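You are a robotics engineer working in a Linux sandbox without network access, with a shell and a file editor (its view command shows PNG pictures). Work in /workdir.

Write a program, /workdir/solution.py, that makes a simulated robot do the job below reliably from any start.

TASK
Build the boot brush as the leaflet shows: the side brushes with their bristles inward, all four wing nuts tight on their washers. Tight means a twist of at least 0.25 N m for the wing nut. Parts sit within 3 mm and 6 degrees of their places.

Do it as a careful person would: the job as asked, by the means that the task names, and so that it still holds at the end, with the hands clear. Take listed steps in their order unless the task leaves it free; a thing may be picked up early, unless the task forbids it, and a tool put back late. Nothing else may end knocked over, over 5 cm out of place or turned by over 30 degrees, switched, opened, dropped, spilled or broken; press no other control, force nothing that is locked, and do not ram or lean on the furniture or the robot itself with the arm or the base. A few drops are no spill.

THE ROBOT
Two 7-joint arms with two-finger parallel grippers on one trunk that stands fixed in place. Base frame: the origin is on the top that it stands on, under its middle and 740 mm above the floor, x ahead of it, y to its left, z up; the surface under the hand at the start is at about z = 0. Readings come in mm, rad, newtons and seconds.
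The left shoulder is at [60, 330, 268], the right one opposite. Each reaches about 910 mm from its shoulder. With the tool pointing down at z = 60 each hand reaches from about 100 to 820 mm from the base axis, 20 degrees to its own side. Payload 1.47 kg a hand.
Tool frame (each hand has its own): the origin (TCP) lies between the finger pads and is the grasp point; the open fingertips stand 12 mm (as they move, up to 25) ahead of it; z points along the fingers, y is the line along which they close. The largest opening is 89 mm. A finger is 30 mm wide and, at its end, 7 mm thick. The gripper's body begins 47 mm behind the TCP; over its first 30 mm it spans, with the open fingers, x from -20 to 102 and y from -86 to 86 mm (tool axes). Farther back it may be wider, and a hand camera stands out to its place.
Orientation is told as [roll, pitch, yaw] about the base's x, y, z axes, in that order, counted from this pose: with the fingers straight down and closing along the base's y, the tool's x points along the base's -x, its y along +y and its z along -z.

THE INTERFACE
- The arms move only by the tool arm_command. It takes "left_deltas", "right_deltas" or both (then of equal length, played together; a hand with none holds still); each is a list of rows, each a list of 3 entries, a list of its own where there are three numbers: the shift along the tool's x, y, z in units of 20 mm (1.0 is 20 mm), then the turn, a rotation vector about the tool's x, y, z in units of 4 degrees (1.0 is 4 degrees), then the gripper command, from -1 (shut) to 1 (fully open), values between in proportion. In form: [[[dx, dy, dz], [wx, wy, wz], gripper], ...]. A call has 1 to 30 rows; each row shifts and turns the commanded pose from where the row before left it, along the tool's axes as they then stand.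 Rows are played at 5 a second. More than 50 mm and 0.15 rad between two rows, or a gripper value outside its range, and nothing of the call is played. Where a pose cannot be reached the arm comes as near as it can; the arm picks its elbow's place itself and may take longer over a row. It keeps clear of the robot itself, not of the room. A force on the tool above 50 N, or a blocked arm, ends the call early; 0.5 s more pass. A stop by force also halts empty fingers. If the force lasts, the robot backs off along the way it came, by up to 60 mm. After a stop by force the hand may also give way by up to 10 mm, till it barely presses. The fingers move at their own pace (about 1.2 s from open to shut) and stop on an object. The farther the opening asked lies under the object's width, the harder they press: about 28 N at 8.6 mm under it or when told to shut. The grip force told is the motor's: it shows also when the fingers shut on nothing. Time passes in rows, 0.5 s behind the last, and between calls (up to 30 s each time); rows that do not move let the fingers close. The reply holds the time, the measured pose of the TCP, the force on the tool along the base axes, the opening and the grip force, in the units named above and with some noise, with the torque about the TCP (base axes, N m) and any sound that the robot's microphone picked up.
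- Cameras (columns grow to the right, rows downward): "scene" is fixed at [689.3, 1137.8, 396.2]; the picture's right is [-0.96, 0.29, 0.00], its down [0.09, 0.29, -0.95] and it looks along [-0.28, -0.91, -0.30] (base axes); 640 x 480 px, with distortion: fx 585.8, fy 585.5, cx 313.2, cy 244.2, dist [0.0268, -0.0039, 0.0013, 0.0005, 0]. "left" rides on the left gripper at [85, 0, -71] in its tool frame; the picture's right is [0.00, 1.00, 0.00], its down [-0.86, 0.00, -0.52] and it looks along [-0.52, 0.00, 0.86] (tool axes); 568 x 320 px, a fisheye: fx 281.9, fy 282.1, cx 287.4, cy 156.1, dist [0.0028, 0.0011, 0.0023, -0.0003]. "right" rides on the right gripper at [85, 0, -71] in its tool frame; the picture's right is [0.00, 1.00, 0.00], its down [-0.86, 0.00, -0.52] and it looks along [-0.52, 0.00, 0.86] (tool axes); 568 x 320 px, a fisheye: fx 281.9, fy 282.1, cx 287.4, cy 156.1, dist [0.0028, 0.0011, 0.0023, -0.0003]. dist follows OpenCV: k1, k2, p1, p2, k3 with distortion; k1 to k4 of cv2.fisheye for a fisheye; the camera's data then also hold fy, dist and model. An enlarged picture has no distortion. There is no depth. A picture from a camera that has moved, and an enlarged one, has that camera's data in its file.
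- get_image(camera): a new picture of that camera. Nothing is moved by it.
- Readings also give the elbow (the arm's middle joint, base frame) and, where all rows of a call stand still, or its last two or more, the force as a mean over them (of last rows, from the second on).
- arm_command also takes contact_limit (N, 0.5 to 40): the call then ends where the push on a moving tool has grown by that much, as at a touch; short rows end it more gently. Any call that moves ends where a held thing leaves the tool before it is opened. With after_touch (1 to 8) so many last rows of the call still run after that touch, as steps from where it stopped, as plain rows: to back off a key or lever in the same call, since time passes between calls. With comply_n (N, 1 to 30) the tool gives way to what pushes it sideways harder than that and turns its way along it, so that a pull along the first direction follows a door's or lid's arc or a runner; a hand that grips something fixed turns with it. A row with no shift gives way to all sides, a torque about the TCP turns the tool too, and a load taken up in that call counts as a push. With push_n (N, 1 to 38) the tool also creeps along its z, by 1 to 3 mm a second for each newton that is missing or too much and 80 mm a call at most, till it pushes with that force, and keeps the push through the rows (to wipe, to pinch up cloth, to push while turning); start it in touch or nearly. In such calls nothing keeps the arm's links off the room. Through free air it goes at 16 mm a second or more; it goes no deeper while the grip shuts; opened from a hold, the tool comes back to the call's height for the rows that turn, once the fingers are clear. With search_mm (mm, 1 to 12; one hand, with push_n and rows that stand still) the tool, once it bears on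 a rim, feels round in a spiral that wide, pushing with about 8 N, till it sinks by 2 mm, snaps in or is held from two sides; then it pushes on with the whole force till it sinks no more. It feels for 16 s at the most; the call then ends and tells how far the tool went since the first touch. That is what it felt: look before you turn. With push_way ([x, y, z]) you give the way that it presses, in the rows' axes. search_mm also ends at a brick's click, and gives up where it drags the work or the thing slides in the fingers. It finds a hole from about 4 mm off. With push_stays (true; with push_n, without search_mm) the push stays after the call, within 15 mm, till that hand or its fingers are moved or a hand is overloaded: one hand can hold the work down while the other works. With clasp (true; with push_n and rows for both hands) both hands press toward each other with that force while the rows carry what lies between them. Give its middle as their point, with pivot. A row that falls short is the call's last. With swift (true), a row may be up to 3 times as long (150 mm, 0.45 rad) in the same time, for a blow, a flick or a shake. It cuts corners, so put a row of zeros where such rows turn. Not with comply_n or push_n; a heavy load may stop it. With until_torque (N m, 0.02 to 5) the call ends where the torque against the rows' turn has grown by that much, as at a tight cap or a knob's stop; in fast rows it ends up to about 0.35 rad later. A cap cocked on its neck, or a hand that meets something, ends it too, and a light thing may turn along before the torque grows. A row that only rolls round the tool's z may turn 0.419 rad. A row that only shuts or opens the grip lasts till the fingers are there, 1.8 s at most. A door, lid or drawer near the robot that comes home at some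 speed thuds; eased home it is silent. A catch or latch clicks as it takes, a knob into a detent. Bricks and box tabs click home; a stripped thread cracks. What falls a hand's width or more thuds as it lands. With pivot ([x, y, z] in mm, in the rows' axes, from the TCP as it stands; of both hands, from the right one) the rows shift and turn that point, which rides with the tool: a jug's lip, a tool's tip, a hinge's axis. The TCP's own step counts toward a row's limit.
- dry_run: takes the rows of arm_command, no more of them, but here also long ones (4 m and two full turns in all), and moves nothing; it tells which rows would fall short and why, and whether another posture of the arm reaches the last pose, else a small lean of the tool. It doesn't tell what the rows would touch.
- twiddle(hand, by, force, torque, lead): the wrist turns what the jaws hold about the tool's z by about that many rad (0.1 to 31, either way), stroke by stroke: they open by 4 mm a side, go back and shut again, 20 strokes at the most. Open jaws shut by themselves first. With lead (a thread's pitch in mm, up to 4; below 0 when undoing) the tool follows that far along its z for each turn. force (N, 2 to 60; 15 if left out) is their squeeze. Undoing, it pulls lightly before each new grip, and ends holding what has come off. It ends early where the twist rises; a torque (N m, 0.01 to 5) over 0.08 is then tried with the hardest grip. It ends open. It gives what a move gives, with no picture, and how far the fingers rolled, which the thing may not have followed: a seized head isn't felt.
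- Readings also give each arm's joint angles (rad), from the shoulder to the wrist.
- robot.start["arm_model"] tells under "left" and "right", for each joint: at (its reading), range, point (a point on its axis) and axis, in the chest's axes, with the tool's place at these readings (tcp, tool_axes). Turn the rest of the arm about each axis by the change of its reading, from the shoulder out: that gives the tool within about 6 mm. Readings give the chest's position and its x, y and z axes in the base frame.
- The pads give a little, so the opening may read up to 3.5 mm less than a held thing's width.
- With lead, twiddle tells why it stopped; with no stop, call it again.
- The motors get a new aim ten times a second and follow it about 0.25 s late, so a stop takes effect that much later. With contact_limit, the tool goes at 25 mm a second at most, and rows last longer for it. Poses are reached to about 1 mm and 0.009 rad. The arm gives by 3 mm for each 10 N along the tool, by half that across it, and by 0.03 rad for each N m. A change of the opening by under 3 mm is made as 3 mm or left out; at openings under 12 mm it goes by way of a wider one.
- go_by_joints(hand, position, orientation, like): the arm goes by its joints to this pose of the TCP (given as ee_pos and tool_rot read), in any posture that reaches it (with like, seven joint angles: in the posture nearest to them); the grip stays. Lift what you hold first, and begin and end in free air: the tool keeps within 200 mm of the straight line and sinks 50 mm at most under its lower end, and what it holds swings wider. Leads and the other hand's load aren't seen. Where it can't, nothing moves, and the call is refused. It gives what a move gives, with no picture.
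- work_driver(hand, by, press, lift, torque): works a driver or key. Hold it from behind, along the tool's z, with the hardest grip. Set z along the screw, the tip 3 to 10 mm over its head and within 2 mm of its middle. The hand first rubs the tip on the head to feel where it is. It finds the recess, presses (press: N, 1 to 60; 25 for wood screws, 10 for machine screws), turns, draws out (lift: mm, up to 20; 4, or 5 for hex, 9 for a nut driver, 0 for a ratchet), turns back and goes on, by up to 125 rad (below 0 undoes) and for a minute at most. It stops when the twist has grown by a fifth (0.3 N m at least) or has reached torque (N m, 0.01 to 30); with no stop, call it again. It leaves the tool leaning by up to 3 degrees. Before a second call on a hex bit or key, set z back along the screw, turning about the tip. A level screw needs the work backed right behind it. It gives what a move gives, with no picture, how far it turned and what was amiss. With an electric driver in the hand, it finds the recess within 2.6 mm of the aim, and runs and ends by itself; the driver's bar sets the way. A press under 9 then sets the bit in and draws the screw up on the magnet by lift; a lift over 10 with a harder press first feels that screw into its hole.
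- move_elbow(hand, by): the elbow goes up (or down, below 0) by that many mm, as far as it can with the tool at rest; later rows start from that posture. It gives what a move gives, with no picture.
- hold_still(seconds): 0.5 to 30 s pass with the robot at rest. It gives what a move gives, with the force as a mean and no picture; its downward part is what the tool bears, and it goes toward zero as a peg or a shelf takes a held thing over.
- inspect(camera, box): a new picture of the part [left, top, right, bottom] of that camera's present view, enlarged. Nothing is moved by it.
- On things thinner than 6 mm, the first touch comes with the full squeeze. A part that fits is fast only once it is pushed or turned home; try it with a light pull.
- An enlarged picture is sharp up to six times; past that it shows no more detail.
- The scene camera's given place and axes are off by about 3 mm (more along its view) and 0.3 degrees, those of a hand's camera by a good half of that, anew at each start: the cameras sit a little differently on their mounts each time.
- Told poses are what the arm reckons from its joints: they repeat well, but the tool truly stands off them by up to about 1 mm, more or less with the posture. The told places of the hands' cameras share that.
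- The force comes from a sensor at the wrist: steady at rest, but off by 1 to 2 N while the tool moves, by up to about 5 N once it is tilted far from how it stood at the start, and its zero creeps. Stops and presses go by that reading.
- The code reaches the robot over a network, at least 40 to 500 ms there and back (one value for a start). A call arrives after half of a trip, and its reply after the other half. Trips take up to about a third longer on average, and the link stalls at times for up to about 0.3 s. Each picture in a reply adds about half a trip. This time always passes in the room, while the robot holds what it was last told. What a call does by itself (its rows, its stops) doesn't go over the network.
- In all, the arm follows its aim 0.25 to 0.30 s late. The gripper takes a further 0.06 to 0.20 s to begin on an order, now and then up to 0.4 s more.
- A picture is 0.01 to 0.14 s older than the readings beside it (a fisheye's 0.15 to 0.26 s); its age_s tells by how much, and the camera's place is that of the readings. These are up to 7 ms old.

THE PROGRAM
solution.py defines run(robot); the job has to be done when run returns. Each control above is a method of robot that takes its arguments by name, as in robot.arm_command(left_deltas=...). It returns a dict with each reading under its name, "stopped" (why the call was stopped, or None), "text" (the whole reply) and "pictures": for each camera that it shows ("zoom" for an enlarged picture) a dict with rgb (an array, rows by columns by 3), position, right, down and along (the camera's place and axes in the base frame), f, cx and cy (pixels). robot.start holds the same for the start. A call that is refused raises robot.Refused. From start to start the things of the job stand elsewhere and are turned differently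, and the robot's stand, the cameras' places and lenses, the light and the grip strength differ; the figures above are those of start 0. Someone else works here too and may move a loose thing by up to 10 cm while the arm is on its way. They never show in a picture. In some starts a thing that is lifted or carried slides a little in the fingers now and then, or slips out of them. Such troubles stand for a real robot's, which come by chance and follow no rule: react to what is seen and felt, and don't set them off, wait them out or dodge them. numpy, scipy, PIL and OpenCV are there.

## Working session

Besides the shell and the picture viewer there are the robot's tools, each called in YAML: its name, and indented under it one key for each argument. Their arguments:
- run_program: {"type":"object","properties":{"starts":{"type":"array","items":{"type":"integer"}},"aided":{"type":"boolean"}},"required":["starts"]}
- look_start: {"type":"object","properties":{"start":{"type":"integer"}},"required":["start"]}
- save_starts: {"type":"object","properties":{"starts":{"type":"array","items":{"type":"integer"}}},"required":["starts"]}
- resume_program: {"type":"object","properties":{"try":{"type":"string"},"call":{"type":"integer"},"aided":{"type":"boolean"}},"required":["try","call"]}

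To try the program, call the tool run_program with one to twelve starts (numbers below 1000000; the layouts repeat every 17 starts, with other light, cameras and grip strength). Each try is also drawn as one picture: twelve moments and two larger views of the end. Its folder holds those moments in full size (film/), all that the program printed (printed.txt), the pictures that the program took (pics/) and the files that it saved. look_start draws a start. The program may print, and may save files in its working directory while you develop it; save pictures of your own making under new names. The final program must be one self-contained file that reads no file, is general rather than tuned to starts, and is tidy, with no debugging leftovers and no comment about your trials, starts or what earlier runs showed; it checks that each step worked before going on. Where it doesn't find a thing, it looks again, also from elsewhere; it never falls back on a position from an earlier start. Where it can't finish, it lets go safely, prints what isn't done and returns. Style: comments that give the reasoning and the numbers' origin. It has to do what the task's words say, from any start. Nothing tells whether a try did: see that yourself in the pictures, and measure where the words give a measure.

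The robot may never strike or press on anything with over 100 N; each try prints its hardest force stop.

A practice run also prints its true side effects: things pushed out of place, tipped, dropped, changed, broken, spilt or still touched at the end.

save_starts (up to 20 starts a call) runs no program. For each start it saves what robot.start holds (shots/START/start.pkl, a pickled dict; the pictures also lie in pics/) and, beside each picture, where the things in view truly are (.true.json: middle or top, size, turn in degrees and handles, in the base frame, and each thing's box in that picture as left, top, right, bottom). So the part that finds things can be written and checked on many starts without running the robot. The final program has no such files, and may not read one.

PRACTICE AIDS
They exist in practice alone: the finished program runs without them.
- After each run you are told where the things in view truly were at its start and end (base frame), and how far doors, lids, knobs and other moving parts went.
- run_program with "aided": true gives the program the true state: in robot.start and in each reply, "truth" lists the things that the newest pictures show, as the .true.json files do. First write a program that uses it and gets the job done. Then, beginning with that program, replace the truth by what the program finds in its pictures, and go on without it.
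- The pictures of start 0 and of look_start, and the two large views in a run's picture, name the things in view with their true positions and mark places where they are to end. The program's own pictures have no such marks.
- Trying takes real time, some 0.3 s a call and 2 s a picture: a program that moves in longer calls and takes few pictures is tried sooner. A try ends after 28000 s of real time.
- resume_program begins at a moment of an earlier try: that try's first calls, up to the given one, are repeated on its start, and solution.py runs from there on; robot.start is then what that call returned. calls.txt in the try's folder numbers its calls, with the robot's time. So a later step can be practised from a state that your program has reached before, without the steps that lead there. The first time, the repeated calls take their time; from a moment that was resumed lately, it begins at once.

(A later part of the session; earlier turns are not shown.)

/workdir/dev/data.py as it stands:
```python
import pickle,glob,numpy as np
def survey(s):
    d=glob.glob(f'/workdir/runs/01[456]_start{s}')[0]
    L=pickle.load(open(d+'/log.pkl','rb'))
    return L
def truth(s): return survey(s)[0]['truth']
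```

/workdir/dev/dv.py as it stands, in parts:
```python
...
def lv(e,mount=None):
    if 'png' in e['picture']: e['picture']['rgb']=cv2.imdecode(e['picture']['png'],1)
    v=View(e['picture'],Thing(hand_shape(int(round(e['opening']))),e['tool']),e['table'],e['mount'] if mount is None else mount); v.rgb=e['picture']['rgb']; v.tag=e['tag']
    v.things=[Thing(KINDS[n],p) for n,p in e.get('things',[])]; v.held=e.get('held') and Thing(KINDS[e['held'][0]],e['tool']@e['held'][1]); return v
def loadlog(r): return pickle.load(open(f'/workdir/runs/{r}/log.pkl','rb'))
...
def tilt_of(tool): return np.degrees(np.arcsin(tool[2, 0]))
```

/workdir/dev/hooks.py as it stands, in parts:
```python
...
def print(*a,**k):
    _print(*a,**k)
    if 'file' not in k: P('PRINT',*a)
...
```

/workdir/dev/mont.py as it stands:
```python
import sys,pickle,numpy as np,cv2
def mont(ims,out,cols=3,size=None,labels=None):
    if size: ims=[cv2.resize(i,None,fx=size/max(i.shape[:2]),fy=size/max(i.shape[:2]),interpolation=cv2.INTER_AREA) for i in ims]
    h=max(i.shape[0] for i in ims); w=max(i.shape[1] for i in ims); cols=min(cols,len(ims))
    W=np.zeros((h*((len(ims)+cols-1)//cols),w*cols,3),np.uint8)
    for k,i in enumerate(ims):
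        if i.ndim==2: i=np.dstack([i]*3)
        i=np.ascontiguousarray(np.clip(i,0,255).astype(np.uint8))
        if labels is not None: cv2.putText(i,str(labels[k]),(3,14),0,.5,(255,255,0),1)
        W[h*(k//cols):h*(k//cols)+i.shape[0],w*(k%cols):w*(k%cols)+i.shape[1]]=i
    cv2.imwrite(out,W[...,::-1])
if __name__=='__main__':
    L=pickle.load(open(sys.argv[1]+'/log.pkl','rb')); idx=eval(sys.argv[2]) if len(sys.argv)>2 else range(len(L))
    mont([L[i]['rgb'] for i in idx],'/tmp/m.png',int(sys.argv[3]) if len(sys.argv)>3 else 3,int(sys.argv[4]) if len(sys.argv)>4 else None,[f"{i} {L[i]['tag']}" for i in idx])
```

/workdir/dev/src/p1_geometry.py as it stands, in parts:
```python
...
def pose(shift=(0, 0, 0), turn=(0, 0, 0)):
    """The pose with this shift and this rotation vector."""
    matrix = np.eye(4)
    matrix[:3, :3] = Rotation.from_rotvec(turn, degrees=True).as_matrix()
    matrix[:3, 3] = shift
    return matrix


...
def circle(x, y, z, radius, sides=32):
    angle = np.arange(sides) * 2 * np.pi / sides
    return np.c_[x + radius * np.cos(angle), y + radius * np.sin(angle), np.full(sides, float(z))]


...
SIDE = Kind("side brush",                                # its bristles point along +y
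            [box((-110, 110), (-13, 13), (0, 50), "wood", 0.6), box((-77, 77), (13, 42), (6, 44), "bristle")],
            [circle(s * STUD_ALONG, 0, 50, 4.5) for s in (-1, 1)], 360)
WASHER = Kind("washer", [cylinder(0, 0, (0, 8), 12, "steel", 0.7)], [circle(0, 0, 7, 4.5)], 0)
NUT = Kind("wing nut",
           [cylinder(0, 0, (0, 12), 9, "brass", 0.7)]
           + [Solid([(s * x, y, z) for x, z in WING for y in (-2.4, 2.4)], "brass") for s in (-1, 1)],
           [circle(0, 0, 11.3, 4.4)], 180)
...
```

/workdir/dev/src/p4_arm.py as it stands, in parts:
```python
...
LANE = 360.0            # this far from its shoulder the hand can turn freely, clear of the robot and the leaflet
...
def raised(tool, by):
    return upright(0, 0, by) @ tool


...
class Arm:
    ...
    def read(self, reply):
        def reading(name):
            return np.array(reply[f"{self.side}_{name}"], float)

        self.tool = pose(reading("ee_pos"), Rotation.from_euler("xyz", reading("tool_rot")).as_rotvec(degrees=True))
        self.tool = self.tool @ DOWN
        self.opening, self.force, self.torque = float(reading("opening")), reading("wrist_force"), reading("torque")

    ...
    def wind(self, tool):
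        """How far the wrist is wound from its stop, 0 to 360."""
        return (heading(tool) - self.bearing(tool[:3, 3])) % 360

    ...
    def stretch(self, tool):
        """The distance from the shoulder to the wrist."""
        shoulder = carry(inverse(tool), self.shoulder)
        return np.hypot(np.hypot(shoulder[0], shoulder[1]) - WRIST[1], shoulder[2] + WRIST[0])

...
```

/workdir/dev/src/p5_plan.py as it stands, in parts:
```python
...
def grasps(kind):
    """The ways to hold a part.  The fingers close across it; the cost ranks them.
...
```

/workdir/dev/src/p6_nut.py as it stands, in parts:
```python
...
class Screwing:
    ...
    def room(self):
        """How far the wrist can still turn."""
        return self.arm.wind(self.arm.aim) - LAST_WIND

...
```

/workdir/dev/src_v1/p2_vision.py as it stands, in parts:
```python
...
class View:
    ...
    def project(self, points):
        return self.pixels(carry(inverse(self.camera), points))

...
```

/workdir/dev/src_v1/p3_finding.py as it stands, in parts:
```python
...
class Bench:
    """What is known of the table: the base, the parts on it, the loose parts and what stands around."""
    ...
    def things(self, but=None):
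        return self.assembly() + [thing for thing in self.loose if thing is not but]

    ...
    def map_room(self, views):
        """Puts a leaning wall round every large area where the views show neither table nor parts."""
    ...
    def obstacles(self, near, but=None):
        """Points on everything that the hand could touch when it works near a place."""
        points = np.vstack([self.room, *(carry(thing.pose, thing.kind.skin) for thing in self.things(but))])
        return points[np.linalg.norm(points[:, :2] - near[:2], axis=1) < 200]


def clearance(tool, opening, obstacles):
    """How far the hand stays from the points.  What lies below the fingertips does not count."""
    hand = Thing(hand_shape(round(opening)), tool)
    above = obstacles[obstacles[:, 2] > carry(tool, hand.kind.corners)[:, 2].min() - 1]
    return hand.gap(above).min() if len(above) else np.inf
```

```bash
cd /workdir; grep -h UNDO runs/027_start{40,28,36}/trace.txt | cut -c1-150; awk '/===== wing/{n++} n==1' runs/027_start40/trace.txt | grep "turn [0-9] \|hold" | tail -12 | sed -E 's/ at \[.*\] F/ F/' | cut -c1-110; cat > /tmp/t.py <<'E'
exec(open('/workdir/dev/dv.py').read())
L=loadlog('027_start29'); B=Bench(); n=next(i for i,e in enumerate(L) if e['tag']=='take')
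v=lv(L[n]); B.base=v.things[0]; B.loose=v.things[1:]
VV=[lv(L[i],L[n]['mount']) for i in range(1,n)]; B.map_room(VV)
class FA(Arm):
    def __init__(s): s.side='left'; s.lane=LANE; s.shoulder=np.array([60,330,268.])
arm=FA(); w=lv(L[-1]); print([(t.kind.name,t.pose[:2,3].round()) for t in w.things if t.kind is SIDE],[ (i,[t.pose[:2,3].round() for t in lv(L[i]).things if t.kind is SIDE]) for i in range(len(L)-6,len(L))])
t=[t for t in B.loose if t.kind is SIDE and t.pose[0,3]>600][0]; B.loose=[x for x in B.loose if x.kind in(SIDE,NUT,WASHER)]
for g in grasps(SIDE):
    tool=t.pose@g.tool; ob=B.obstacles(t.middle,but=t)
    print(round(tilt_of(tool)),tool[:3,3].round(),round(arm.wind(tool)),round(arm.stretch(raised(tool,100))),round(clearance(tool,67,B.room),1),round(clearance(tool,67,ob),1))
ims=[]
for i in (3,6,7,len(L)-1):
    v=lv(L[i],L[n]['mount']); im=v.rgb.copy()
    for q in v.project(B.room[B.room[:,2]<1]): cv2.circle(im,tuple(q.round().astype(int)),2,(255,0,0),-1)
    ims.append(im)
mont(ims,'/tmp/m.png',4,400)
E
python3 /tmp/t.py
```

```text
[1020 1735s] UNDO [-0.05, -0.03, 0.02, 0.01, 0.06, -0.12, -0.28, -0.25, -0.13, -0.09, -0.11, -0.1, -0.06, -0.03, -0.04]
[1047 1774s] UNDO [-0.08, -0.05, -0.02, -0.01, 0.02, 0.08, -0.2, -0.29, -0.42, -0.18, -0.15, -0.23, -0.11, -0.02, -0.09]
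[1029 1814s] UNDO [-0.11, -0.08, -0.07, -0.04, 0.0, 0.01, -0.29, -0.62, -0.55, -0.36, -0.36, -0.31, -0.2, -0.22, -0.16]
[1056 1856s] UNDO [-0.11, -0.1, -0.07, -0.04, -0.01, 0.03, -0.16, -0.41, -0.37, -0.31, -0.14, -0.21, -0.17, -0.13, -0.08]
[1065 2035s] UNDO [-0.06, -0.05, -0.02, 0.0, 0.02, 0.06, -0.34, -0.28, -0.41, -0.34, -0.28, -0.22, -0.17, -0.13, -0.1]
[1092 2081s] UNDO [-0.08, -0.06, -0.03, 0.0, 0.03, 0.04, -0.28, -0.41, -0.38, -0.31, -0.19, -0.15, -0.15, -0.12, -0.08]
[595 948s]     hold F [ 1.2 -0.5  0.4] T [-0.04  0.    0.03] op 18.0
[596 950s]     hold F [ 0.9 -0.4 -0.3] T [-0.05  0.06  0.03] op 18.0
[597 951s]     hold F [ 0.6  0.1 -0.5] T [-0.05  0.06  0.02] op 18.0
[598 952s]     hold F [ 0.3  0.3 -0.5] T [-0.06  0.02  0.01] op 18.0
[661 1078s]   turn 4 79 F [0.2 0.5 0. ] T [0.05 0.04 0.35] op 16.7
[662 1080s]     hold F [1.  0.7 0.2] T [-0.12  0.11  0.3 ] op 16.7
[663 1081s]   turn 2 77 F [0.4 0.3 0.1] T [0.1  0.02 0.4 ] op 16.7
[664 1082s]     hold F [0.4 0.  0. ] T [-0.08  0.08  0.09] op 16.7
[665 1083s]   turn 4 73 F [ 0.2 -0.7  0. ] T [0.08 0.04 0.35] op 17.3
[666 1084s]     hold F [0.1 0.1 0.3] T [0.15 0.   0.31] op 17.3
[667 1085s]   turn 2 70 F [0.2 0.5 0. ] T [-0.1   0.03  0.56] op 17.3
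[668 1087s]     hold F [0.3 0.7 0. ] T [-0.04  0.04  0.5 ] op 17.3
[('side brush', array([333., 318.]))] [(51, [array([333., 318.])]), (52, [array([334., 318.])]), (53, [array([333., 318.])]), (54, [array([333., 318.])]), (55, [array([333., 318.])]), (56, [array([333., 318.])])]
0 [671. 295.  37.] 48 549 -6.1 -6.1
0 [707. 331.  37.] 225 582 -8.5 -8.5
15 [675. 299.  40.] 48 599 -7.5 -7.5
15 [703. 327.  40.] 225 534 -8.4 -8.4
-15 [667. 291.  40.] 49 503 -4.1 -4.1
-15 [711. 335.  40.] 225 635 -9.4 -9.4
0 [671. 295.  47.] 48 551 -3.9 -3.9
0 [707. 331.  47.] 225 584 -6.7 -6.7
15 [675. 299.  50.] 48 601 -5.0 -5.0
15 [703. 327.  50.] 225 535 -6.1 -6.1
-15 [667. 291.  50.] 49 505 -2.1 -2.1
-15 [711. 335.  50.] 225 638 -8.1 -8.1
```

View /tmp/m.png

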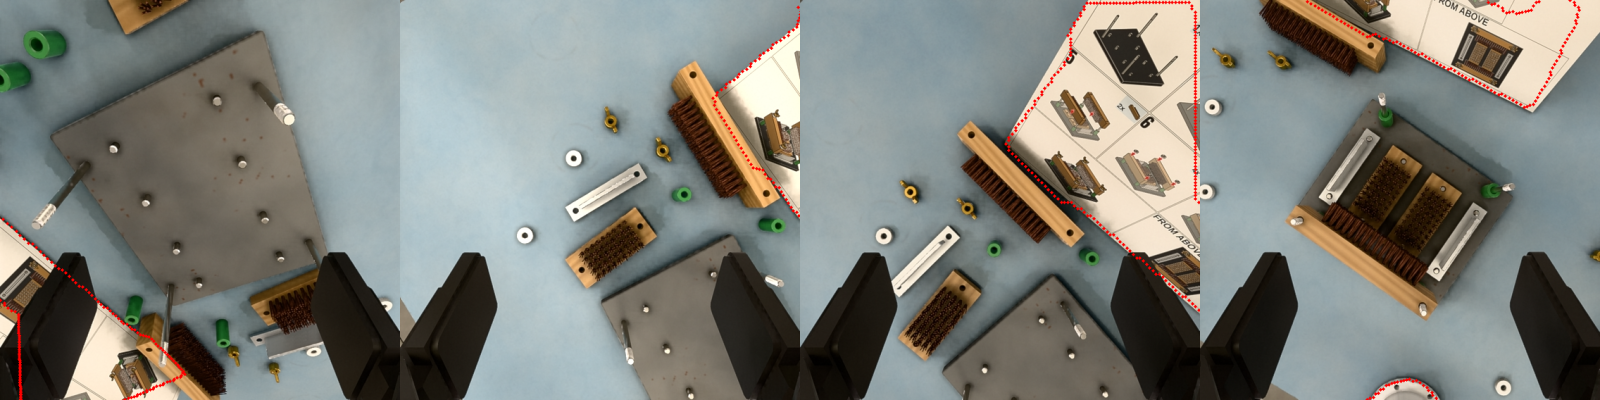

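```bash
cd /workdir; wc -l dev/src/*.py; cat dev/src/p1_geometry.py dev/src/p2_vision.py
```

```text
  247 dev/src/p1_geometry.py
  247 dev/src/p2_vision.py
  194 dev/src/p3_finding.py
  249 dev/src/p4_arm.py
  111 dev/src/p5_plan.py
   77 dev/src/p6_nut.py
  341 dev/src/p7_job.py
 1466 total
"""Builds the boot brush in the leaflet's order with two arms.

Every part has a small solid model.  The hand cameras find the parts by colour
and fit those models to the edges in the pictures: on the table before a grasp,
in the fingers before a part is lowered, and on the base afterwards.

Lengths are in mm, forces in N, angles in degrees unless a name says otherwise.
A pose is a 4 x 4 matrix.
"""
import itertools
from collections import namedtuple
from functools import cached_property, lru_cache

import cv2
import numpy as np
from scipy import ndimage
from scipy.spatial import ConvexHull
from scipy.spatial.transform import Rotation


class Setback(Exception):
    """A step did not work out as planned."""


# --------------------------------------------------------------------------
# Poses and solids
# --------------------------------------------------------------------------

def pose(shift=(0, 0, 0), turn=(0, 0, 0)):
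    """The pose with this shift and this rotation vector."""
    matrix = np.eye(4)
    matrix[:3, :3] = Rotation.from_rotvec(turn, degrees=True).as_matrix()
    matrix[:3, 3] = shift
    return matrix


def upright(x, y, z=0.0, yaw=0.0):
    return pose((x, y, z), (0, 0, yaw))


def inverse(matrix):
    return np.linalg.inv(matrix)


def carry(matrix, points):
    return np.asarray(points, float) @ matrix[:3, :3].T + matrix[:3, 3]


def rotation_of(matrix):
    return Rotation.from_matrix(matrix[:3, :3]).as_rotvec(degrees=True)


def heading(matrix):
    """The yaw of a pose, read from its y axis, which a tilt of the hand leaves level."""
    return np.degrees(np.arctan2(-matrix[0, 1], matrix[1, 1]))


def nudged(matrix, step):
    """The pose shifted and turned about its own origin by six numbers in its own axes."""
    return matrix @ pose(step[:3], step[3:])


def apart(a, b):
    """How far two poses differ: (distance, angle)."""
    return np.linalg.norm(a[:3, 3] - b[:3, 3]), np.linalg.norm(rotation_of(inverse(a) @ b))


def wrapped(angle, period=360.0):
    return (angle + period / 2) % period - period / 2


class Solid:
    """A convex body, given by its corners, with the colour class that it shows."""

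    def __init__(self, corners, colour=None):
        hull = ConvexHull(corners)
        self.corners = hull.points[hull.vertices]
        self.planes = np.unique(hull.equations.round(5), axis=0)
        self.colour = colour

    def gap(self, points):
        """Distance from each point to the body, never overrated; negative inside."""
        return (points @ self.planes[:, :3].T + self.planes[:, 3]).max(1)

    def crossing(self, eye, points, swell=0.0):
        """Where each ray enters the body (0 at the eye, 1 at the point); inf if it misses."""
        height = self.planes[:, :3] @ eye + self.planes[:, 3] - swell
        rate = (points - eye) @ self.planes[:, :3].T
        when = -height / np.where(np.abs(rate) < 1e-9, 1e-9, rate)
        enter = np.where(rate <= -1e-9, when, -np.inf).max(1)
        leave = np.where(rate > -1e-9, when, np.inf).min(1)
        return np.where((enter < leave) & (leave > 0), enter, np.inf)

    def skin(self):
        """Points on the surface, about 4 mm from each other."""
        axes = [np.linspace(low, high, int((high - low) // 4) + 2) for low, high in zip(self.corners.min(0), self.corners.max(0))]
        grid = np.stack(np.meshgrid(*axes), -1).reshape(-1, 3)
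        return np.vstack([self.corners[::4], grid[np.abs(self.gap(grid)) < 2]])

    def outline(self, eye):
        """The corners on the silhouette as seen from eye, clockwise in a picture."""
        ahead = self.corners.mean(0) - eye
        right = np.cross(ahead, np.eye(3)[np.argmin(np.abs(ahead))])
        down = np.cross(ahead, right)
        rays = self.corners - eye
        flat = np.c_[rays @ right / np.linalg.norm(right), rays @ down / np.linalg.norm(down)]
        return self.corners[ConvexHull(flat / (rays @ ahead)[:, None]).vertices]


def box(xs, ys, zs, colour=None, bevel=0.0):
    corners = np.array(list(itertools.product(xs, ys, zs)), float)
    inward = np.sign(corners.mean(0) - corners) * bevel
    return Solid(np.vstack([corners + inward * (1 - axis) for axis in np.eye(3)]), colour)


def circle(x, y, z, radius, sides=32):
    angle = np.arange(sides) * 2 * np.pi / sides
    return np.c_[x + radius * np.cos(angle), y + radius * np.sin(angle), np.full(sides, float(z))]


def cylinder(x, y, zs, radius, colour=None, bevel=0.0):
    levels = [(zs[0], radius - bevel), (zs[0] + bevel, radius), (zs[1] - bevel, radius), (zs[1], radius - bevel)]
    return Solid(np.vstack([circle(x, y, z, r) for z, r in levels]), colour)


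def along_loop(corners, spacing):
    """Evenly spaced points on a closed polygon, with the way it runs at each."""
    sides = np.roll(corners, -1, 0) - corners
    lengths = np.linalg.norm(sides, axis=1)
    ends = np.cumsum(lengths)
    count = int(np.clip(ends[-1] / spacing, 16, 160))
    at = (np.arange(count) + 0.5) * ends[-1] / count
    side = np.searchsorted(ends, at)
    ways = sides[side] / lengths[side, None]
    return corners[side] + ways * (at - ends[side] + lengths[side])[:, None], ways


# --------------------------------------------------------------------------
# The parts.  Sizes were measured in hand-camera pictures.  A part's origin is
# the middle of its underside, x runs along it and z up.
# --------------------------------------------------------------------------

class Kind:
    """What all parts of one sort share.

    solids: the bodies, whose silhouettes are fitted (all but the ragged bristles).
    rims: closed curves that show as edges inside the silhouette.
    symmetry: the turn about z after which it looks the same; 0 if it is round.
    """

    def __init__(self, name, solids, rims, symmetry):
        self.name, self.solids, self.rims, self.symmetry = name, solids, rims, symmetry
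        self.corners = np.vstack([solid.corners for solid in solids])
        self.height = self.corners[:, 2].max()
        self.radius = np.linalg.norm(self.corners[:, :2], axis=1).max()

    @cached_property
    def skin(self):
        return np.vstack([solid.skin() for solid in self.solids])


class Thing:
    """One part, or the hand's own fingers, at a pose."""

    def __init__(self, kind, where):
        self.kind, self.pose = kind, where
        self.score = 0.5                                  # how clearly it was seen, 0 to 1

    def on(self, frame):
        """The same thing, with its pose taken as given in that frame."""
        return Thing(self.kind, frame @ self.pose)

    @property
    def middle(self):
        return carry(self.pose, (0, 0, self.kind.height / 2))

    def gap(self, points):
        local = carry(inverse(self.pose), points)
        return np.min([solid.gap(local) for solid in self.kind.solids], axis=0)


PLATE_TOP, PIN_TOP, STUD_TOP = 22.0, 34.0, 131.3
SOLE_AT, SCRAPER_AT, PIN_ACROSS = 36.0, 100.0, 54.0      # pins: along and across the plate
STUD_ALONG, STUD_ACROSS = 95.0, 92.0
PINS = [(s * u, t * PIN_ACROSS) for u in (SOLE_AT, SCRAPER_AT) for s in (-1, 1) for t in (-1, 1)]
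STUDS = [(s * STUD_ALONG, t * STUD_ACROSS) for s in (-1, 1) for t in (-1, 1)]

WING = ((7, 2), (15, 6), (19.7, 12), (19.7, 21), (19, 21.9), (14, 21.9), (7, 10))      # outline as (x, z)

BASE = Kind("base",
            [box((-135, 135), (-110, 110), (8, PLATE_TOP), "grey", 1.3)]
            + [cylinder(x, y, (PLATE_TOP, PIN_TOP), 3.9, "steel", 0.9) for x, y in PINS]
            + [cylinder(x, y, (PLATE_TOP, STUD_TOP), 3.9, "steel", 0.9) for x, y in STUDS],
            [], 180)
STUD = Kind("stud", [cylinder(0, 0, (PLATE_TOP, STUD_TOP), 4, "steel", 1)], [circle(0, 0, STUD_TOP, 3)], 0)
SOLE = Kind("sole brush",
            [box((-65, 65), (-27, 27), (0, 16), "wood", 0.6), box((-46, 46), (-24, 24), (16, 43), "bristle")],
            [circle(s * PIN_ACROSS, 0, 16, 4.5) for s in (-1, 1)], 180)
SCRAPER = Kind("scraper",
               [box((-65, 65), (-13, 13), (0, 6), "steel", 0.5), box((-45, 45), (-3, 3), (6, 40), "steel", 0.7)],
               [circle(s * PIN_ACROSS, 0, 6, 4.5) for s in (-1, 1)], 180)
SPACER = Kind("spacer", [cylinder(0, 0, (0, 36), 10, "green", 0.7)], [circle(0, 0, 36, 5.5)], 0)
SIDE = Kind("side brush",                                # its bristles point along +y
            [box((-110, 110), (-13, 13), (0, 50), "wood", 0.6), box((-77, 77), (13, 42), (6, 44), "bristle")],
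            [circle(s * STUD_ALONG, 0, 50, 4.5) for s in (-1, 1)], 360)
WASHER = Kind("washer", [cylinder(0, 0, (0, 8), 12, "steel", 0.7)], [circle(0, 0, 7, 4.5)], 0)
NUT = Kind("wing nut",
           [cylinder(0, 0, (0, 12), 9, "brass", 0.7)]
           + [Solid([(s * x, y, z) for x, z in WING for y in (-2.4, 2.4)], "brass") for s in (-1, 1)],
           [circle(0, 0, 11.3, 4.4)], 180)


# --------------------------------------------------------------------------
# The hand, in its tool frame
# --------------------------------------------------------------------------

FULL_OPENING = 88.8
DOWN = np.diag([-1.0, 1, -1, 1])                         # the pose from which the robot counts roll, pitch and yaw
LOOK_DOWN = 31.1                                         # the tilt at which the camera looks straight down
CAMERA = pose((85, 0, -71), (0, -LOOK_DOWN, 0)) @ pose(turn=(0, 0, 90))      # axes: right, down, along


def fingertip(opening):
    """How far the fingertips stand ahead of the TCP: they swing on 52 mm links."""
    return np.sqrt(52.0 ** 2 - (opening / 2 - 9.7) ** 2) - 26.7


@lru_cache(maxsize=None)
def hand_shape(opening):
    """The fingers, their links, the gripper's body and the camera at a (whole) opening."""
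    half, tip = opening / 2, fingertip(opening)
    body = [(s * x, t * 52, z) for x, z in ((22, -46), (38, -110), (38, -190)) for s in (-1, 1) for t in (-1, 1)]
    camera = [(x, y, z) for x, z in ((71, -80), (94, -64), (107, -88), (84, -102)) for y in (-14, 14)]
    solids = [Solid(body), Solid(camera), box((-57, -30), (-16, 16), (-122, -84))]
    for s in (-1, 1):
        link = ((half - 2, tip - 38), (half + 17, tip - 36), (half + 47, tip - 74), (half + 40, tip - 88), (half / 2, tip - 66))
        solids += [box((-15, 15), (s * half, s * (half + 7)), (tip - 38, tip)),
                   box((-9, 9), (s * half, s * (half + 14)), (tip - 38, tip - 10)),
                   Solid([(x, s * y, z) for y, z in link for x in (-15, 15)])]
    return Kind("hand", solids, [], 360)


def hand_pose(position, yaw, tilt=0.0):
    """The tool pointing down, turned by yaw and with its fingers tilted toward its camera's side."""
    return pose(position, (0, 0, yaw)) @ DOWN @ pose(turn=(0, tilt, 0))


# --------------------------------------------------------------------------
# Pictures
# --------------------------------------------------------------------------

def log_colour(rgb):
    """Per pixel: redness, blueness (both against green) and lightness, as logarithms.

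    A colour cast or another exposure only adds a constant to these.
    """
    log = np.log(rgb.astype(np.float32) + 8)             # the 8 calms the grain in dark pixels
    return np.dstack([log[..., 0] - log[..., 1], log[..., 2] - log[..., 1], log[..., 1]])


def table_colour(rgb):
    """The table's colour in a picture from high up, where it is the bluest large area."""
    colour = log_colour(cv2.GaussianBlur(rgb, (0, 0), 1)).reshape(-1, 3)
    colour = colour[colour[:, 2] > np.percentile(colour[:, 2], 30)]
    blue = colour[:, 1] - colour[:, 0]
    return np.median(colour[blue > np.percentile(blue, 70)], axis=0)


def ramp(value, zero, one):
    return np.clip((value - zero) / (one - zero), 0, 1)


class View:
    """An enlarged (so undistorted) picture with the camera's pose and the hand in front of it."""

    def __init__(self, picture, hand, table, mount):
        self.f, self.centre = picture["f"], np.array([picture["cx"], picture["cy"]])
        self.told = hand.pose @ CAMERA
        self.camera = nudged(self.told, mount)
        self.hand = hand
        self.colour = log_colour(cv2.GaussianBlur(picture["rgb"].astype(np.float32), (0, 0), 0.7)) - np.float32(table)
        self.size = np.array(self.colour.shape[1::-1])
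        self.classes = self.classify()

    def classify(self):
        """How much each pixel looks like each material, from 0 to 1.

        Against the table, (redness, blueness) is about (0.15, -0.11) for anything grey,
        (0.4, -0.55) for wood, (0.35, -1.1) for brass, (0.75, -0.6) for the dark bristles
        and (-0.5, -0.65) for the spacers.  Each ramp lies between two of these.
        """
        red, blue, light = np.moveaxis(self.colour, 2, 0)
        warm = red - blue
        green = ramp(-red - blue, 0.3, 0.8) * ramp(red, 0.05, -0.15)
        table = ramp(warm, 0.17, 0.05) * ramp(red + blue, -0.4, -0.2) * ramp(light, -1.7, -1.3)
        usual, bright = np.percentile(light[table > 0.5], (50, 85)) if (table > 0.5).mean() > 0.1 else (0.0, 0.3)
        shiny = ramp(light - bright, 0.1, 0.25)           # steel may mirror the table's blue, but is lighter
        light, table = light - usual, table * (1 - shiny)
        brown = ramp(warm, 0.4, 0.8) * ramp(red, 0.05, 0.2)
        bristle = brown * ramp(red + 0.25 * blue, 0.35, 0.48) * ramp(light, -0.6, -1.0)
        grey = np.maximum(ramp(warm, 0.06, 0.18), shiny) * ramp(warm, 0.62, 0.42) * (1 - green) * ramp(light, -1.6, -1.2)
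        return {"table": table, "green": green, "bristle": bristle, "grey": grey,
                "wood": brown * (1 - bristle) * ramp(light, -1.9, -1.4),
                "brass": brown * (1 - bristle) * ramp(light, -2.1, -1.6) * (0.6 + 0.4 * ramp(blue, -0.6, -0.95))}

    def pixels(self, seen):
        """The pixels of points given in the camera's frame."""
        return self.centre + self.f * seen[..., :2] / np.maximum(seen[..., 2:], 1.0)

    def project(self, points):
        return self.pixels(carry(inverse(self.camera), points))

    def onto(self, pixels, z):
        """The points at height z that these pixels show."""
        flat = (np.atleast_2d(pixels) - self.centre) / self.f
        rays = np.c_[flat, np.ones(len(flat))] @ self.camera[:3, :3].T
        return self.camera[:3, 3] + rays * (z - self.camera[2, 3]) / rays[:, 2:]

    def inside(self, pixels, border=3):
        return ((pixels >= border) & (pixels < self.size - border)).all(-1)

    def hidden(self, points, things, swell):
        """Which points lie behind the hand or behind one of the things, taken a little larger."""
        hidden = np.zeros(len(points), bool)
        for thing in [self.hand, *things]:
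            back = inverse(thing.pose)
            eye, local = carry(back, self.camera[:3, 3]), carry(back, points)
            for solid in thing.kind.solids:
                if solid.gap(eye[None])[0] > swell:       # not the camera's own housing
                    hidden |= solid.crossing(eye, local, swell) < 1
        return hidden

    def covered(self, things, colours=None):
        """The mask of the things' silhouettes (of their solids with these colours only, if given)."""
        mask = np.zeros(self.size[::-1], np.uint8)
        for thing in things:
            to_camera = inverse(self.camera) @ thing.pose
            for solid in thing.kind.solids:
                seen = carry(to_camera, solid.corners)
                seen = seen[seen[:, 2] > 15]
                if len(seen) > 2 and (colours is None or solid.colour in colours):
                    cv2.fillConvexPoly(mask, cv2.convexHull(self.pixels(seen).round().astype(np.int32)), 1)
        return mask > 0


def sample(image, pixels):
    at = pixels.astype(np.float32)
    return cv2.remap(image, at[..., 0], at[..., 1], cv2.INTER_LINEAR, borderMode=cv2.BORDER_REPLICATE)


# --------------------------------------------------------------------------
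# Fitting a model to the edges in pictures
# --------------------------------------------------------------------------

def model_edges(thing, view, others):
    """Points on the thing's edges that the view should show.

    Returns the points and the edges' directions in the thing's frame, and the colour class inside each.
    """
    kind = thing.kind
    eye = carry(inverse(thing.pose), view.camera[:3, 3])
    spacing = 3 * np.linalg.norm(eye) / view.f
    loops = [(solid.outline(eye), solid) for solid in kind.solids if solid.colour != "bristle"]
    found = []
    for corners, owner in loops + [(rim, None) for rim in kind.rims]:
        points, ways = along_loop(corners, spacing)
        keep = np.ones(len(points), bool)
        for solid in kind.solids:
            if owner is None:                             # a rim lies on the surface of its solid
                keep &= solid.crossing(eye, points, 1.0 if solid.colour == "bristle" else -1.2) > 1
            elif solid is not owner:                      # no edge shows between like colours
                entry = solid.crossing(eye, points, 0.3)
                keep &= entry > (1e9 if solid.colour == owner.colour else 1)
        found.append((points[keep], ways[keep], np.full(keep.sum(), owner.colour if owner else "rim", object)))
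    points, ways, colours = (np.concatenate(column) for column in zip(*found))
    world = carry(thing.pose, points)
    keep = view.inside(view.project(world)) & ~view.hidden(world, others, 0.8)
    return points[keep], ways[keep], colours[keep]


def edge_strength(view, pixels, normals, colours, offsets):
    """How much the picture looks like the wanted edge (0 to 1) at these offsets along each normal.

    Coloured parts must end there in their own colour, which shadows cannot fake.  Steel
    mirrors its surroundings, so for it, and for the rims of holes, any step counts.
    """
    half = np.maximum(np.diff(offsets[:, :2]), 1.0)[..., None] * normals[:, None]
    at = pixels[:, None] + offsets[..., None] * normals[:, None]
    aside = normals[:, None, ::-1] * (1, -1)

    def step(image, rows):
        return sum(sample(image, (at - half + side * aside)[rows]) - sample(image, (at + half + side * aside)[rows])
                   for side in (-1, 0, 1)) / 3

    contrast = np.linalg.norm(step(view.colour, slice(None)) * (1.5, 1.5, 1), axis=2)
    strength = contrast / (contrast + 0.12)
    for colour in set(colours) & set(view.classes):
        rows = colours == colour
        strength[rows] = np.sqrt(strength[rows] * np.clip(step(view.classes[colour], rows), 0, 1))
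    return strength


def solve_edges(gather, spread, reach):
    """Finds the parameters with which most model edges lie on picture edges.

    gather(x) lists, per view, the view, the visible model edges and a function that gives the
    pose of the model in the camera for any parameters.  spread is how far each parameter is
    expected from 0; reach (mm) how far from the model the first round looks for edges.
    Returns the parameters and the share of the model's edges that was found.
    """
    random = np.random.default_rng(0)
    spread = np.asarray(spread, float)
    x, share, taps = np.zeros(len(spread)), 0.0, 41
    reaches = [reach * 0.6 ** k for k in range(12) if reach * 0.6 ** k > 1.5] + [1.5] * 3
    for reach in reaches:
        rates, strengths, steps = [], [], []
        for view, (points, ways, colours), placed in gather(x):
            if not len(points):
                continue
            seen = carry(placed(x), points)
            pixels = view.pixels(seen)
            runs = view.pixels(carry(placed(x), points + 0.1 * ways)) - pixels
            normals = runs[:, ::-1] * (1, -1) / (np.linalg.norm(runs, axis=1)[:, None] + 1e-9)
            step = np.maximum(reach * view.f / seen[:, 2], 4.0) * 2 / (taps - 1)     # pixels per tap
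            moves = [view.pixels(carry(placed(x + 0.01 * change), points)) - pixels for change in np.diag(spread)]
            rates.append(np.einsum("kij,ij->ik", moves, normals) * 100 / step[:, None])
            strengths.append(edge_strength(view, pixels, normals, colours, step[:, None] * (np.arange(taps) - taps // 2)))
            steps.append(step)
        if sum(map(len, steps)) < 12:
            return x, 0.0
        rate, strength, step = np.vstack(rates), np.vstack(strengths), np.concatenate(steps)
        rows, tap = np.arange(len(step)), np.arange(taps) - taps // 2
        move = np.zeros(len(x))                           # in units of the spread
        if reach > 1.5:
            # Try many poses at once, so that a strong wrong edge nearby does not capture the fit.
            width = np.minimum(1, 0.35 * (taps // 2) / (np.sqrt((rate ** 2).mean(0)) + 1e-9))
            soft = ndimage.gaussian_filter1d(strength, 1.0, axis=1, mode="constant")
            for shrink in (1, 0.4, 0.15):
                trials = np.vstack([move, move + random.normal(size=(600, len(x))) * width * shrink])
                index = np.clip((trials @ rate.T).round().astype(int) + taps // 2, 0, taps - 1)
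                score = soft[rows, index].mean(1) - 0.002 * ((trials + x / spread) ** 2).sum(1)
                move = trials[np.argmax(score)]
        else:
            # Least squares on the nearest edge of each point; points without one lose their weight.
            peaks = strength ** 4
            blur = np.maximum(1.5 / step, 3.0)
            for _ in range(4):
                weight = peaks * np.exp(-0.5 * ((tap - (rate @ move)[:, None]) / blur[:, None]) ** 2)
                target = (weight * tap).sum(1) / (weight.sum(1) + 1e-9)
                best = weight.max(1)
                trust = best / (best + 0.02) / (1 + ((target - rate @ move) / blur * 2) ** 2) / blur ** 2
                move = np.linalg.solve(rate.T * trust @ rate + np.eye(len(x)), rate.T @ (trust * target) - x / spread)
            share = float((best > 0.015).mean())
        x = x + move * spread
    return x, share


def fit(thing, view, others, spread, reach, riders=()):
    """The thing as the view shows it, and the share of its edges found.

    spread: how far it may be off along and about its own x, y, z.
    riders: things that move with it, with poses in its frame.
    """
    members = [Thing(thing.kind, np.eye(4)), *riders]

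    def gather(x):
        group = [member.on(nudged(thing.pose, x)) for member in members]
        return [(view, model_edges(moved, view, [*others, *(other for other in group if other is not moved)]),
                 lambda y, member=member: inverse(view.camera) @ nudged(thing.pose, y) @ member.pose)
                for member, moved in zip(members, group)]

    x, share = solve_edges(gather, np.maximum(spread, 1e-3), reach)
    return Thing(thing.kind, nudged(thing.pose, x)), share


def calibrate(base, views, others):
    """Finds how the camera truly sits on the hand, from views of the base from several sides.

    The mount is off by a few mm and a few tenths of a degree; the base lies flat on the table.
    """
    def base_at(x):
        return base.pose @ upright(x[6], x[7], 0, x[8])

    def gather(x):
        for view in views:
            view.camera = nudged(view.told, x[:6])
        return [(view, model_edges(Thing(BASE, base_at(x)), view, others),
                 lambda y, view=view: inverse(nudged(view.told, y[:6])) @ base_at(y)) for view in views]

    x, share = solve_edges(gather, [2.5, 2.5, 4, 0.3, 0.3, 0.3, 3, 3, 0.7], 8)
    gather(x)
    return x[:6], Thing(BASE, base_at(x)), share
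```

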